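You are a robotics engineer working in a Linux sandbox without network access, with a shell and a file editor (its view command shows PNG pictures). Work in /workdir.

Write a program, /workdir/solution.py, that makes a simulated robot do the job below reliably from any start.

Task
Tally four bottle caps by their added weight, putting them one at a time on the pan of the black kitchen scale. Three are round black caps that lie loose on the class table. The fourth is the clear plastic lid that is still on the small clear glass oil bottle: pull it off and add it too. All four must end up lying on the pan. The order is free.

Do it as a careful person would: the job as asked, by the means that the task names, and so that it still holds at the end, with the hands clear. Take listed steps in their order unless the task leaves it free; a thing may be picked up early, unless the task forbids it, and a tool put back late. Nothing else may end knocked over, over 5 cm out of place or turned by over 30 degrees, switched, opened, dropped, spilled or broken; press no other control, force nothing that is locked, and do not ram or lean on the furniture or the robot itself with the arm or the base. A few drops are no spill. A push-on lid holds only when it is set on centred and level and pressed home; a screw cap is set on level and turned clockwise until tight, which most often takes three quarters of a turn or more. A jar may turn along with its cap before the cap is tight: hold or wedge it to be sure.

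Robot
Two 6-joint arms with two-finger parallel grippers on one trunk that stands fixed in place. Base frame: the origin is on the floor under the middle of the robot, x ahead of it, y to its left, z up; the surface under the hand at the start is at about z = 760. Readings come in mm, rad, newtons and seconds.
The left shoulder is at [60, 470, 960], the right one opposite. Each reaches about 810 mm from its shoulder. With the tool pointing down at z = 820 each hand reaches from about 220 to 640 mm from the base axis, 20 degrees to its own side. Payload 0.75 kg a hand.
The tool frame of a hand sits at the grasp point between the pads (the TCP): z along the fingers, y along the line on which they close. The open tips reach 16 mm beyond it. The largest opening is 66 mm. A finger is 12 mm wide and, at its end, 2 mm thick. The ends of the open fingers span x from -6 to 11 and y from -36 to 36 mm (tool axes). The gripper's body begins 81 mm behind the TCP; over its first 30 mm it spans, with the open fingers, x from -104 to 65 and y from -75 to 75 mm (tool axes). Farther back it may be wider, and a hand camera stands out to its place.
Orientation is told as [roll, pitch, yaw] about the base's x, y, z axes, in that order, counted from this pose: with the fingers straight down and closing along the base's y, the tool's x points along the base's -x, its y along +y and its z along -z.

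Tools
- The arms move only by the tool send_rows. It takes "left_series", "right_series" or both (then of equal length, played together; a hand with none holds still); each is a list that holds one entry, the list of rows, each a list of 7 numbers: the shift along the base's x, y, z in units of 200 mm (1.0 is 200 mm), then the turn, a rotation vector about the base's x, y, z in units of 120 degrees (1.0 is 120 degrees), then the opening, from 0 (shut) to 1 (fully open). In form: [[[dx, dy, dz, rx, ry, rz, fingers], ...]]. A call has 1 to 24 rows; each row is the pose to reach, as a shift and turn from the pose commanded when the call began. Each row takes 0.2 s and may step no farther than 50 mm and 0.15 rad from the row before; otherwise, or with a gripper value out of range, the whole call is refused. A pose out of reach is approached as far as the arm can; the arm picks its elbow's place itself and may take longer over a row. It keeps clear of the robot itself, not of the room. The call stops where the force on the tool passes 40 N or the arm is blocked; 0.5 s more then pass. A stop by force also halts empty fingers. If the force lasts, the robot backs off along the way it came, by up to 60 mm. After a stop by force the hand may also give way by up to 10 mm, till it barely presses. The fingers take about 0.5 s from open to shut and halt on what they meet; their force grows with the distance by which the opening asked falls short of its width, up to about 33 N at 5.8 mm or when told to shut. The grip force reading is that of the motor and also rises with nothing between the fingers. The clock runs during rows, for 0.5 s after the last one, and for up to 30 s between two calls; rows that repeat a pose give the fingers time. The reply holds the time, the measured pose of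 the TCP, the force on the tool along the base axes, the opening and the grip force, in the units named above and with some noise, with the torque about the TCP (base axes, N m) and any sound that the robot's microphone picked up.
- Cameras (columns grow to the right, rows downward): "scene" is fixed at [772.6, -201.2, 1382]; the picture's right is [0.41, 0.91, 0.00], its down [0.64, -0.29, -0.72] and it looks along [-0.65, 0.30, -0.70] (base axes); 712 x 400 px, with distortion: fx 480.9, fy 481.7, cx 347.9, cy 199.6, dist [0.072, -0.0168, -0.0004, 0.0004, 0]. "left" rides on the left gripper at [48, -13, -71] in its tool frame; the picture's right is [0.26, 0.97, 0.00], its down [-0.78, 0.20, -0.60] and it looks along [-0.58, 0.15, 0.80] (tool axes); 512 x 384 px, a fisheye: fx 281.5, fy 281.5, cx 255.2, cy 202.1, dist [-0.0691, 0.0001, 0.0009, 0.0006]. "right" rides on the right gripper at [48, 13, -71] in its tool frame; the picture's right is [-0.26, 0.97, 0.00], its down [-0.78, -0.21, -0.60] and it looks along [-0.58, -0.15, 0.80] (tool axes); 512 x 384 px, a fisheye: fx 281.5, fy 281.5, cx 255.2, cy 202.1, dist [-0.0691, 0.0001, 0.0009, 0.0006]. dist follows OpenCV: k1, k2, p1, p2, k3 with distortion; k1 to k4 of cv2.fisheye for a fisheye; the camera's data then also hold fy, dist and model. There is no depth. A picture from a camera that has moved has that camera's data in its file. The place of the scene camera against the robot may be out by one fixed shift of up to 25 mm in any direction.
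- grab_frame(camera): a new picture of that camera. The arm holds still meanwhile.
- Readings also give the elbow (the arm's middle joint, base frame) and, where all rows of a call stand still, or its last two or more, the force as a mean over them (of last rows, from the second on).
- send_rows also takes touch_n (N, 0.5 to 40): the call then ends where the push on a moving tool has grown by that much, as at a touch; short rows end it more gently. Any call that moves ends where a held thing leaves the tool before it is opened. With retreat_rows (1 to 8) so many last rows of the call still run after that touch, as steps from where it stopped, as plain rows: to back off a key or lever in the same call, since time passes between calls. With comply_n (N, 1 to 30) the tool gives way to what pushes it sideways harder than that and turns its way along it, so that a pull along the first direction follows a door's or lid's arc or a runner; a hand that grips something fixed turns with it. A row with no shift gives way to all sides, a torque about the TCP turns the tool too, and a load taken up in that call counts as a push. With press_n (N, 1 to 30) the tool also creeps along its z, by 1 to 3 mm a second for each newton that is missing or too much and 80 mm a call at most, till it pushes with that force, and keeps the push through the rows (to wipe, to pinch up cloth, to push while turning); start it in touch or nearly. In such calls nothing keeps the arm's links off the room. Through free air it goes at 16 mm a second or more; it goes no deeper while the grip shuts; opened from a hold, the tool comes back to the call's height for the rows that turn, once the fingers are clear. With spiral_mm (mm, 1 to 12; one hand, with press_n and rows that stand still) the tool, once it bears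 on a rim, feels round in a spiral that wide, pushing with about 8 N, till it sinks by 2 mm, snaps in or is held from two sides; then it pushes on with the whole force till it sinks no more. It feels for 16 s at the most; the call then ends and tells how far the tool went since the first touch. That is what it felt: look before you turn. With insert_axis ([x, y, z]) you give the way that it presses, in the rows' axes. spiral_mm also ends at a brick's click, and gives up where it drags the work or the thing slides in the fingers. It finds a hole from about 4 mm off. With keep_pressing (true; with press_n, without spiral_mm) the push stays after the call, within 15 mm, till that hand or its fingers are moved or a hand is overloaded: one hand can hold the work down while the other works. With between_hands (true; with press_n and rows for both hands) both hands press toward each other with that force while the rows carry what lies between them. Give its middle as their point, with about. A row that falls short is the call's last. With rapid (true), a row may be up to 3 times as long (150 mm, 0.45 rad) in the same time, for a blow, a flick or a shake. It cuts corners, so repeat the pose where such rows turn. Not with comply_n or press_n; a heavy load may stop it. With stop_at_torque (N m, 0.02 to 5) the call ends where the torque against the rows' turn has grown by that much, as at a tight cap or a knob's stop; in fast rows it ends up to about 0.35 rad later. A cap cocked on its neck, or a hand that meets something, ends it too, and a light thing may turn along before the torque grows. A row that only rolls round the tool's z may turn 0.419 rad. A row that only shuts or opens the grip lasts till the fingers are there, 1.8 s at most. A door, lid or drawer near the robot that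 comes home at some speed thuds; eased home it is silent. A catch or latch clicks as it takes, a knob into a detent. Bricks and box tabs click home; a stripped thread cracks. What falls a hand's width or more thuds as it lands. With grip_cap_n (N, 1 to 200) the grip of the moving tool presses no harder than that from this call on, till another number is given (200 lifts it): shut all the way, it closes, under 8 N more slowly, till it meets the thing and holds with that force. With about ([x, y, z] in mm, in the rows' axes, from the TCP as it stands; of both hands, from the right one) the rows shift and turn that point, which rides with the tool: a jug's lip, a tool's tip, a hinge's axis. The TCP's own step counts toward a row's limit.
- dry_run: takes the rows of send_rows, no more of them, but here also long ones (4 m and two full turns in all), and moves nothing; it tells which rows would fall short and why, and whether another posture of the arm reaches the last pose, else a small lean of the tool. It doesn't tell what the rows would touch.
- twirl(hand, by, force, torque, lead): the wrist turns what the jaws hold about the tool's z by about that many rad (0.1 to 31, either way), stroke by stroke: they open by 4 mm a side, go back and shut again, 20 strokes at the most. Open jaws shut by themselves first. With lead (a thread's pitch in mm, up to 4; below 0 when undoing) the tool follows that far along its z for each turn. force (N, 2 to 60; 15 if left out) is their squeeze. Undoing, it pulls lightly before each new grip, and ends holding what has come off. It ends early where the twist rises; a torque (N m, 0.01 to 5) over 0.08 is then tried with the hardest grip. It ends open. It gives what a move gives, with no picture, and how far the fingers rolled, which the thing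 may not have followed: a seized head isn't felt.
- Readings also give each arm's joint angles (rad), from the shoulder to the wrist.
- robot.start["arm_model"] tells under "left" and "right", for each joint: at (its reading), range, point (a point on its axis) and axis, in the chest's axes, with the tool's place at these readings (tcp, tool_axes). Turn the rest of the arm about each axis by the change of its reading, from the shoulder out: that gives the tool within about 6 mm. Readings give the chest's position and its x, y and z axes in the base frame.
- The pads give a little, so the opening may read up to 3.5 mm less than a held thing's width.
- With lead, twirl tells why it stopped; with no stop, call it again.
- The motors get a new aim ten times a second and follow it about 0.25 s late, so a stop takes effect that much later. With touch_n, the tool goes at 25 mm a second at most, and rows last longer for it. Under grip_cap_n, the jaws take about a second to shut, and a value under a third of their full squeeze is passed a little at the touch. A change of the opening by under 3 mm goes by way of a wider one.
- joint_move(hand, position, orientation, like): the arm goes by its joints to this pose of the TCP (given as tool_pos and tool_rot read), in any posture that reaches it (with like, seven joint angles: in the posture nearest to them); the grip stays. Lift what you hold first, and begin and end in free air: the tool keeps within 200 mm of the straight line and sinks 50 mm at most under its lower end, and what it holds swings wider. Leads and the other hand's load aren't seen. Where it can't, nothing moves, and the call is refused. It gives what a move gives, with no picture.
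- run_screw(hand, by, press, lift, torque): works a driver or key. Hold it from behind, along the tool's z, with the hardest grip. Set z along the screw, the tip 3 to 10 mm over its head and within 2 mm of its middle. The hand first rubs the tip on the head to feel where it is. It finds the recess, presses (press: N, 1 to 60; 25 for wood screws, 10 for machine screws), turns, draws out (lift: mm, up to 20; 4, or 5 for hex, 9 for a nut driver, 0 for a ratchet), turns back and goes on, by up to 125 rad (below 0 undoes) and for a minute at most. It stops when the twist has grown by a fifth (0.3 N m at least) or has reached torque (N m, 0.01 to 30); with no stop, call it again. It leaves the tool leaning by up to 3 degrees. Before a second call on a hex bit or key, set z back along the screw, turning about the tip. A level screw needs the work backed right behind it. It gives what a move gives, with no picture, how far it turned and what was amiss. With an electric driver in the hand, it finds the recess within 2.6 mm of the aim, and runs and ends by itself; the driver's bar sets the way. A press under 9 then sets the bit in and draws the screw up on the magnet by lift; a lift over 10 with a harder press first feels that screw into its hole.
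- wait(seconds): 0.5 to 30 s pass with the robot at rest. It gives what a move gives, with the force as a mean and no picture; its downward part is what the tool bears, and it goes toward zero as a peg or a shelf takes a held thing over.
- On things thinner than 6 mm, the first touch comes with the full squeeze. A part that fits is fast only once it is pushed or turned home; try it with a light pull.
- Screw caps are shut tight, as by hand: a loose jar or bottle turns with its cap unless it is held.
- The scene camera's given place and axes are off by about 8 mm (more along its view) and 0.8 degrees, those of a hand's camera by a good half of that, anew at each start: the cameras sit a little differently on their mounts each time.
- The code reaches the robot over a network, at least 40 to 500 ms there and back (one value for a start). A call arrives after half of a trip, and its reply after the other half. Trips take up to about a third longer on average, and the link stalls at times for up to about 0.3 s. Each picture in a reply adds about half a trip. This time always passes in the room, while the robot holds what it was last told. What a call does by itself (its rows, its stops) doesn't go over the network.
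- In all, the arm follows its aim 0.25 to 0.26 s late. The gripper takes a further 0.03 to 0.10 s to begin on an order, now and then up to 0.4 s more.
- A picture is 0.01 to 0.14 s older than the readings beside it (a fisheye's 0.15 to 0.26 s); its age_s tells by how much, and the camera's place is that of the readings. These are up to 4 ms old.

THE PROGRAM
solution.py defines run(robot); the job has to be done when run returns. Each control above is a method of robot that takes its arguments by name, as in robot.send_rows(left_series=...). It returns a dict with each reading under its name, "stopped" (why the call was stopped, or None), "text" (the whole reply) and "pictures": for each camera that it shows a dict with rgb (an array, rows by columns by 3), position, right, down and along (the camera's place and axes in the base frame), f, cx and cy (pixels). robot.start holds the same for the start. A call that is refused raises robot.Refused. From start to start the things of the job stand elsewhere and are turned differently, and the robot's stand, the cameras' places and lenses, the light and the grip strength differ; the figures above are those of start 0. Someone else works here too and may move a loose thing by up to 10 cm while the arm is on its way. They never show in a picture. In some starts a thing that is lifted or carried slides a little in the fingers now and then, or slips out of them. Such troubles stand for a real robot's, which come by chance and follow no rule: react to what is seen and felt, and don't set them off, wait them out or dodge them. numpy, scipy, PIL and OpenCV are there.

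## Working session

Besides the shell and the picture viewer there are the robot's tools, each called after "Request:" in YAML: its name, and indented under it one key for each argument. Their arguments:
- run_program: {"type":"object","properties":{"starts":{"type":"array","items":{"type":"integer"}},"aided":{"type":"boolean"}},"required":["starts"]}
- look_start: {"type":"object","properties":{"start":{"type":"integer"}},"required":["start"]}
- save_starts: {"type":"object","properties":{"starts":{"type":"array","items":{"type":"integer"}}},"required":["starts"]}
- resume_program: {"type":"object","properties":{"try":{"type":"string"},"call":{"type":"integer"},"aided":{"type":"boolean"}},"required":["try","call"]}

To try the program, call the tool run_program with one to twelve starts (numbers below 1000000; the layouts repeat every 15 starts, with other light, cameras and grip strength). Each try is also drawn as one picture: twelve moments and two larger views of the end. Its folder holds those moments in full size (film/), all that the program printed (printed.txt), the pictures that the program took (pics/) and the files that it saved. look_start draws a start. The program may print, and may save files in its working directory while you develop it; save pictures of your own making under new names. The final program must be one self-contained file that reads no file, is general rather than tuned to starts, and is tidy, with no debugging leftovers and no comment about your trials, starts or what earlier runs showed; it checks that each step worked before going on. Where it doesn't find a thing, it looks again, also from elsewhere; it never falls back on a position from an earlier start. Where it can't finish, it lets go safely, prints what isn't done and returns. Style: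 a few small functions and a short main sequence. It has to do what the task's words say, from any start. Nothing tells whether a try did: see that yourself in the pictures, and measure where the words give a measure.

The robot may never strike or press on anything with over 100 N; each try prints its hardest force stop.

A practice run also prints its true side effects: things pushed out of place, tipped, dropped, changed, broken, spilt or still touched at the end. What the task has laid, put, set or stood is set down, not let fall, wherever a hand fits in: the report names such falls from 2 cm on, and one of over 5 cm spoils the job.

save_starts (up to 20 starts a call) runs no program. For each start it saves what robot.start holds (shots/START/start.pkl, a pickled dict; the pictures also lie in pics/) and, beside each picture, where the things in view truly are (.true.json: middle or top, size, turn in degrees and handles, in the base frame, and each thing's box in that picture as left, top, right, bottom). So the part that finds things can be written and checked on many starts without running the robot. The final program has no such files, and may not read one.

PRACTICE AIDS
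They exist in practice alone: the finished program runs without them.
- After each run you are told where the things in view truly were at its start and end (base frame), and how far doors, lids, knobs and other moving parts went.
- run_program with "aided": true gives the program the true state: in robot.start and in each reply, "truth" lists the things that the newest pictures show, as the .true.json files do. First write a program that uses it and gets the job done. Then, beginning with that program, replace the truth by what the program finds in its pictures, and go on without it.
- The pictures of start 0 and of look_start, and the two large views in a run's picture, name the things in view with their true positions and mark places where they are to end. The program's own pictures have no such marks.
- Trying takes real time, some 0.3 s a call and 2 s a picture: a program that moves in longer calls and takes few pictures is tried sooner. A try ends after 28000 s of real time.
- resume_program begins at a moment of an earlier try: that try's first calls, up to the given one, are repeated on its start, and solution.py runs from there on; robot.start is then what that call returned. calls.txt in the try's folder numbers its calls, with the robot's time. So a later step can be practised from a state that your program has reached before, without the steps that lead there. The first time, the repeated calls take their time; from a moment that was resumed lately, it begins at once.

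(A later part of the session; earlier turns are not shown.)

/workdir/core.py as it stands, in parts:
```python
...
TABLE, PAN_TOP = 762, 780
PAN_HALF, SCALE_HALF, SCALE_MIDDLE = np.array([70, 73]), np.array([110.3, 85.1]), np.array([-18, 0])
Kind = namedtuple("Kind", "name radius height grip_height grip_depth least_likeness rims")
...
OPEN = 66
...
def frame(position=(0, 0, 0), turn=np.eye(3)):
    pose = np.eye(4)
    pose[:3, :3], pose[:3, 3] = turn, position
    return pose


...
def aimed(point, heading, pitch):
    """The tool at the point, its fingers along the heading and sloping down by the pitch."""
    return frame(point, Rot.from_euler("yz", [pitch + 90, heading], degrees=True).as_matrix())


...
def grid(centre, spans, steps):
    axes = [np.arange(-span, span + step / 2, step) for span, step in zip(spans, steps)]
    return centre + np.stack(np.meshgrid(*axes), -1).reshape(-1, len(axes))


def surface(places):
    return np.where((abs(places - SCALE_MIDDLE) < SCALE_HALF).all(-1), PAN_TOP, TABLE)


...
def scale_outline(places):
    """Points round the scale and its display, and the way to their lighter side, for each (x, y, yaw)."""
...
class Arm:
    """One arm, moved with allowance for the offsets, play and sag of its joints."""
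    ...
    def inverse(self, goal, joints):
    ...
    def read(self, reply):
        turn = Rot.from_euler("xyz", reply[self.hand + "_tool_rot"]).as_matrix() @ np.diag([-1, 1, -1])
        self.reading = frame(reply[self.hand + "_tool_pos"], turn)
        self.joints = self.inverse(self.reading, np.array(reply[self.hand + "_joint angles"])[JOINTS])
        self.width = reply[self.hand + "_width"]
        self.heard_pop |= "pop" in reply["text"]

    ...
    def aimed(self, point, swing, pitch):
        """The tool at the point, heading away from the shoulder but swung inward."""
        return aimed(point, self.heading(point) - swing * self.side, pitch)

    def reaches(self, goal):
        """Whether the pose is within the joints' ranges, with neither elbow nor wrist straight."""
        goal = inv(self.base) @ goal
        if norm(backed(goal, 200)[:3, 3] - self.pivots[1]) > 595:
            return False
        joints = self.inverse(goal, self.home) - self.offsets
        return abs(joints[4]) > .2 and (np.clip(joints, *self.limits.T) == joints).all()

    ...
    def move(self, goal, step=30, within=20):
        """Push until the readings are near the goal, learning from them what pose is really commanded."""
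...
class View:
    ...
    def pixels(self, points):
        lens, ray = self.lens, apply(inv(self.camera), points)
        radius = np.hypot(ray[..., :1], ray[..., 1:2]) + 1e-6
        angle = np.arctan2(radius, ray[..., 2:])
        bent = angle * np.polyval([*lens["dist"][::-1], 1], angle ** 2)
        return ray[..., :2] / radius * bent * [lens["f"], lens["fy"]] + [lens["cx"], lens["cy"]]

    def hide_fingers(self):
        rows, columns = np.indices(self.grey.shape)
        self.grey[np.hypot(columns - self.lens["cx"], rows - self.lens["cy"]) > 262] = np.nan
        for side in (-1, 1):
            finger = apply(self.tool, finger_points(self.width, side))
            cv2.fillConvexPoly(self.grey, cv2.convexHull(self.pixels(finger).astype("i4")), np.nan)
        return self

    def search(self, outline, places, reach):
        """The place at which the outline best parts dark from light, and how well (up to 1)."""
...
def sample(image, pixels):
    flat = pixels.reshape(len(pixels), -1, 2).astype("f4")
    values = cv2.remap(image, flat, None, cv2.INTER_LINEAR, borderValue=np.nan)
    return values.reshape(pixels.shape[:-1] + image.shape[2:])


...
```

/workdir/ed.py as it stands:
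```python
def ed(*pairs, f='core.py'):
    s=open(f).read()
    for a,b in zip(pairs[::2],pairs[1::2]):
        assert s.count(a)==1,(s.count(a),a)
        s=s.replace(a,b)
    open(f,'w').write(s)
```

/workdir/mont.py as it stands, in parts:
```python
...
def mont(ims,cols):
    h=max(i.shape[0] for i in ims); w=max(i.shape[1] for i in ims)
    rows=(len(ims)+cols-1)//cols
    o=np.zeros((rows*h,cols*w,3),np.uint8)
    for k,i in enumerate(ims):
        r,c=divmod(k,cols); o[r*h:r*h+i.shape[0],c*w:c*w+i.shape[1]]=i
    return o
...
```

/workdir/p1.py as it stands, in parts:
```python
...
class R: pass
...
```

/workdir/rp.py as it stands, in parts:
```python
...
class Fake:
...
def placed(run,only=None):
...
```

```bash
cd /workdir && for s in 210 217 214 218; do grep -A30 "prelude over" runs/015_start$s/notes.txt | grep SURVEY | head -2 | sed 's/ e\[[^]]*\]//g; s/  */ /g' | cut -c1-330; grep "sight" runs/015_start$s/notes.txt | awk '{printf "%s ", $5}'; echo; done; python - <<'E'
import pickle,cv2,re; from mont import mont
st,L=pickle.load(open(f'runs/015_start218/log.pkl','rb')); ims=[]
for i in range(len(L)-8,len(L)):
    c,r=L[i][:2]; im=r['pictures'][c]['rgb'][:270,:,::-1].copy(); cv2.putText(im,'%d %s'%(i,c),(3,14),0,.5,(0,255,255)); ims.append(im)
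cv2.imwrite('v/a.png',mont([ims[k] for k in (0,1,2,3,6,7)],3))
E
```

```text
[29 214.3] SURVEY 4 bottle [100. 132.] 0.53 (next bottle 0.30 [ 188. -128.]) | (next lid 0.37 [ 60. 204.]) | cap [-110. 152.] 0.69 cap [-130. -130.] 0.60 cap [ 42. -120.] 0.57 (next cap 0.38 [-116. -164.]) |
[33 240.3] SURVEY 8 bottle [100. 132.] 0.60 (next bottle 0.37 [ 186. -120.]) | (next lid 0.39 [ 46. 188.]) | cap [-110. 152.] 0.69 cap [ 42. -120.] 0.68 cap [-130. -130.] 0.60 (next cap 0.38 [-116. -164.]) |
0.82 0.81 0.78 0.81 0.84 0.86 0.79 0.81 0.85 0.63 0.65 0.7 0.62 0.63 0.68 0.73 0.77 0.79 0.84 0.84 0.83 0.7 0.76 0.81 0.77 0.84 0.82 
[26 164.7] SURVEY 4 bottle [ 66. 124.] 0.53 (next bottle 0.33 [156. 196.]) | (next lid 0.38 [ 60. 198.]) | cap [ -64. -206.] 0.68 cap [ 42. -120.] 0.62 cap [-18. 168.] 0.60 (next cap 0.35 [160. 16.]) |
[30 188.4] SURVEY 8 bottle [ 66. 124.] 0.57 (next bottle 0.38 [ 186. -122.]) | (next lid 0.38 [ 48. 186.]) | cap [ 42. -120.] 0.70 cap [ -64. -206.] 0.70 cap [-18. 168.] 0.62 (next cap 0.36 [ 38. 162.]) |
0.91 0.84 0.86 0.81 0.82 0.89 0.79 0.82 0.84 0.72 0.72 0.72 0.73 0.73 0.79 0.83 0.79 0.79 0.87 0.83 0.85 0.77 0.81 0.8 
[29 242.7] SURVEY 4 bottle [ -8. 134.] 0.55 (next bottle 0.27 [ 188. -130.]) | (next lid 0.32 [ 60. -172.]) | cap [-62. 214.] 0.75 cap [ -10. -106.] 0.63 cap [ 50. -204.] 0.56 (next cap 0.36 [-114. -168.]) |
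[33 269.8] SURVEY 8 bottle [ -8. 134.] 0.67 (next bottle 0.37 [ 184. -122.]) | (next lid 0.38 [ 44. 188.]) | cap [-62. 214.] 0.75 cap [ -10. -106.] 0.71 cap [ 50. -204.] 0.56 (next cap 0.36 [-114. -168.]) |
0.81 0.81 0.83 0.81 0.86 0.9 0.76 0.85 0.88 0.61 0.7 0.66 0.75 0.74 0.74 0.76 0.77 0.77 0.79 0.76 0.78 0.69 0.81 0.81 0.74 0.79 0.8 
[26 172.5] SURVEY 4 bottle [ 46. 126.] 0.51 (next bottle 0.34 [160. 196.]) | (next lid 0.42 [ 58. 198.]) | cap [ -4. 124.] 0.72 (next cap 0.46 [ 106. -182.]) |
[30 195.6] SURVEY 8 bottle [ 46. 128.] 0.53 (next bottle 0.40 [ 186. -120.]) | (next lid 0.42 [ 58. 198.]) | cap [ -4. 124.] 0.87 (next cap 0.47 [ 106. -182.]) |
0.91 0.86 0.79 0.81 0.84 0.89 0.77 0.85 0.86 0.68 0.7 0.72 0.71 0.73 0.7 0.86 0.85 0.81 all all all all all all all all all all all all 
```

View /workdir/v/a.png

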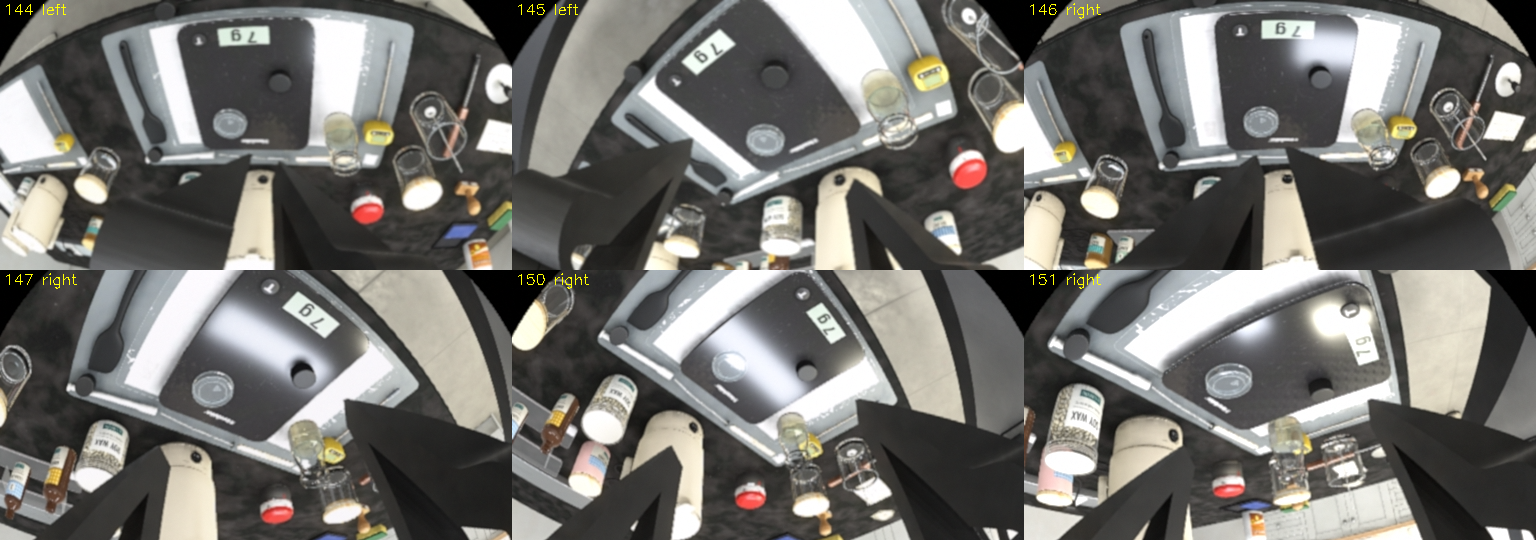

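```bash
cd /workdir && cat p1.py | head -30; cat > d3.py <<'E'
from rp import *
st,L=pickle.load(open('runs/015_start218/log.pkl','rb')); R=Fake(); R.start=st
proto={}
for i,v,T in placed('runs/015_start218',(3,8)): proto[v.arm.hand]=v
places=grid(0,(190,240),(10,10))
homes=np.array([(-48,120),(-48,-120),(42,-120),(50,125)])
want=(norm(places[:,None]-homes,axis=2).min(1)<105)|(surface(places)>770)
a=np.linspace(0,6.28,8); ring=np.c_[16*np.cos(a),16*np.sin(a),0*a]
X=np.c_[places,surface(places)+8][:,None]+ring
(outline,),_=scale_outline(np.zeros((1,3)))
def cover(hand,P,lk):
    arm=Arm(R,hand); arm.base=frame((-P[0],-P[1],0)); x,y,swing,pitch,dist,op=lk
    pose=arm.aimed((x,y*arm.side,PAN_TOP),swing,pitch)@frame((36,0,-dist))
    v=copy.copy(proto[hand]); v.tool=pose; v.camera=pose@v.seat; v.width=op; v.grey=np.ones((384,512),'f4'); v.hide_fingers()
    vis=~np.isnan(sample(v.grey,v.pixels(X))).any(1); n=(~np.isnan(sample(v.grey,v.pixels(outline)))).sum()
    return vis,n,arm.reaches(pose),(inv(arm.base)@pose)[:3,3],arm.inverse(inv(arm.base)@pose,arm.home)
T1=[(-18,0,-35,72,290,10),(-18,0,0,70,240,66)]
if __name__=='__main__':
  for T2 in eval(sys.argv[1]):
    for P in (398,-70),(398,-20),(448,30):
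        C=[cover(h,P,lk) for h in('left','right') for lk in T1+T2]
        cnt=sum(c[0] for c in C)
        print(P,'cov %.2f'%(cnt[want]>=2).mean(),'%.2f'%(cnt[want]>=3).mean(),[int(c[1]) for c in C],all(c[2] for c in C), [c[3].round().astype(int).tolist() for c in C[2:len(C)//2]])
E
python d3.py "[[(-18,0,15,72,310,66),(-18,0,25,54,220,66)],[(-80,40,-35,75,270,66),(-50,90,0,72,250,66),(-18,0,25,54,220,66)],[(-70,60,-20,75,280,66),(-18,70,15,65,250,66)],[(-70,0,-35,75,290,66),(-50,80,0,72,280,66)]]"
```

```text
# offline planner check over all layouts
import pickle,json,time; from core import *
np.set_printoptions(precision=2,suppress=True,linewidth=190)
class R: pass
for s,o in [(0,0),(7,0),(8,0),(9,0),(3,0),(3,.015),(3,-.02)]:
    r=R(); r.start=pickle.load(open(f'shots/{s}/start.pkl','rb')); T=json.load(open(f'shots/{s}/pics/000_scene.true.json'))['things']
    P=[t['top'] for t in T if t['name']=='kitchen scale pan'][0]; P=np.array(P[:2]); B=[np.array(t['centre'][:2])-P for t in T if t['name']=='oil bottle'][0]
    A=Arm(r,'left'),Arm(r,'right')
    for a in A: a.base=frame((*-P,0)); a.offsets[1]=o
    things=[Thing(BOTTLE,B)]+[Thing(CAP,np.array(c)) for c in((-48,120),(-48,-120),(42,-120))]; out=f'{s} {P} {B}'; t0=time.time()
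    def show(g): q=g.arm.inverse(inv(g.arm.base)@g.pose,g.arm.home); return f' {g.arm.hand[0]}{g.swing}/{g.pitch}'+(f'(z{apply(g.pose,(2,0,6))[2]:.0f} q1 {q[1]:.2f} q4 {q[4]:.2f})' if g.kind is BOTTLE else '')
    def put(g,lift,others):
        a=g.arm; a.joints=a.inverse(inv(a.base)@backed(g.pose,0,lift),a.home); a.resting_poses=[1]
        spots=sorted(grid(0,(1,1),(.5,.5))*(55-g.kind.radius),key=lambda spot:(-norm(spot),norm(spot-a.pose[:2,3])))
        tg=[(*spot,PAN_TOP+g.kind.grip_height+2) for spot in spots if all(norm(spot-o.place)>g.kind.radius+o.kind.radius+8 for o in others)]
        d=plan([a],g.kind,tg,g.swing,[g.pitch],others); a.resting_poses=[]; p=apply(d.pose,(2,0,11))[:2].round(); return Thing(g.kind,p),f'>{p.astype(int)}'+show(d)
    try:
        out+=show(h:=plan([A[1]],BOTTLE,[(*B,z) for z in(806,810,814,818)],20,(35,30,25,45),things[1:])); g=plan([A[0]],LID,[(*B,851)],round(180-abs(A[0].heading((*B,0))-A[1].heading((*B,0)))-h.swing),[50],things[1:]); out+=show(g)
        t,o=put(g,30,things); things.append(t); out+=o
        for k in(1,2,3):
            c=things[k]; oth=[x for x in things if x is not c]; g=plan(sorted(A,key=lambda a:-a.side*c.place[1]),CAP,[(*c.place,772)],0,(70,60,50),oth); things[k],o=put(g,41,oth); out+=' |'+show(g)+o
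    except Setback as e: out+=' '+str(e)
    print(out,'%.1fs'%(time.time()-t0))
(398, -70) cov 1.00 0.93 [106, 115, 120, 118, 105, 116, 120, 120] True [[345, 55, 1064], [364, 88, 937]]
(398, -20) cov 1.00 0.93 [105, 115, 120, 119, 106, 115, 120, 118] True [[340, 104, 1064], [358, 137, 937]]
(448, 30) cov 1.00 0.94 [105, 115, 120, 120, 106, 115, 120, 118] True [[375, 148, 1064], [389, 183, 937]]
(398, -70) cov 1.00 1.00 [106, 115, 118, 100, 118, 105, 116, 113, 110, 120] True [[225, 19, 1031], [288, 114, 1007], [364, 88, 937]]
(398, -20) cov 1.00 1.00 [105, 115, 117, 105, 119, 106, 115, 115, 107, 118] True [[223, 65, 1031], [283, 160, 1007], [358, 137, 937]]
(448, 30) cov 1.00 1.00 [105, 115, 114, 110, 120, 106, 115, 114, 109, 118] True [[268, 101, 1031], [321, 200, 1007], [389, 183, 937]]
(398, -70) cov 1.00 1.00 [106, 115, 115, 110, 105, 116, 113, 112] True [[247, 60, 1041], [334, 131, 991]]
(398, -20) cov 1.00 1.00 [105, 115, 116, 113, 106, 115, 114, 113] True [[244, 106, 1041], [328, 178, 991]]
(448, 30) cov 1.00 1.00 [105, 115, 114, 113, 106, 115, 114, 112] True [[285, 144, 1041], [361, 220, 991]]
(398, -70) cov 1.00 1.00 [106, 115, 120, 114, 105, 116, 120, 112] True [[232, -17, 1051], [284, 112, 1035]]
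(398, -20) cov 1.00 1.00 [105, 115, 120, 114, 106, 115, 120, 113] True [[230, 29, 1051], [279, 159, 1035]]
(448, 30) cov 1.00 1.00 [105, 115, 120, 113, 106, 115, 120, 113] True [[274, 66, 1051], [315, 198, 1035]]
```

```bash
cd /workdir && python - <<'E'
from ed import ed
ed('''LOOKOUTS = (((-35, 72, 290, 10), (0, 70, 240, OPEN)),  # swing, pitch, distance, opening
            ((15, 72, 310, OPEN), (25, 54, 220, OPEN)))
''','''LOOKOUTS = (((-18, 0, -35, 72, 290, 10), (-18, 0, 0, 70, 240, OPEN)),  # x, y, swing, pitch, distance, opening
            ((-80, 40, -35, 75, 270, OPEN), (-50, 90, 0, 72, 250, OPEN), (-18, 0, 25, 54, 220, OPEN)))
''',
'''    for swing, pitch, distance, arm.opening in lookouts:
        arm.move(arm.aimed((*SCALE_MIDDLE, PAN_TOP), swing, pitch) @ frame((36, 0, -distance)))
''','''    for x, y, swing, pitch, distance, arm.opening in lookouts:
        arm.move(arm.aimed((x, y * arm.side, PAN_TOP), swing, pitch) @ frame((36, 0, -distance)))
''',
'CAP = Kind("cap", 14, 16, 10, 11, .5,','CAP = Kind("cap", 14, 16, 10, 11, .45,')
E
cat core.py dev.py > solution.py && python -c "import solution"
cat > sm.py <<'E'
import sys,re,glob,numpy as np
for d in sorted(glob.glob('runs/%s_start*'%sys.argv[1])):
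    t=open(d+'/notes.txt').read(); f=lambda p:np.array(re.findall(p,t) or [0],float); o=d[9:]
    for k in('bottle','lid','cap'): o+=' %s %.2f/%.2f'%(k,f(k+r' \[[^\]]*\] (0\.\d+) e').min(),f('next '+k+r' (0\.\d+)').max())
    o+=' sight %.2f %.2f'%(f(r'sight lid (0\.\d+)').min(),f(r'sight cap (0\.\d+)').min())
    o+=' fit %d fail %d'%(f(r'fit \w+ True (\d+)').min(),len(re.findall(r'fit \w+ False',t)))+' mount %.2f'%f(r'mount \[.*\] (\S+)').min()+' find %.2f'%f(r'find True .* (\S+)').min()
    tgt=None; o+=' put'
    for l in t.split('\n'):
        m=re.search(r'plan \w+ (cap|lid) \[(.*?)\]',l)
        if m and float(m[2].split()[2]) in (792,793): tgt=(m[1],np.array(m[2].split()[:2],float))
        if 'SURVEY' in l and tgt:
            o+=' %.0f'%min([np.linalg.norm(np.array(x.split(),float)-tgt[1]) for x in re.findall(tgt[0]+r' \[(.*?)\]',l)],default=-1); tgt=None
    print(o,'loose',t.count('loose'),'setb',t.count('SETB'),'odd',t.count('!!')-1)
E
```

```text
(no output)
```

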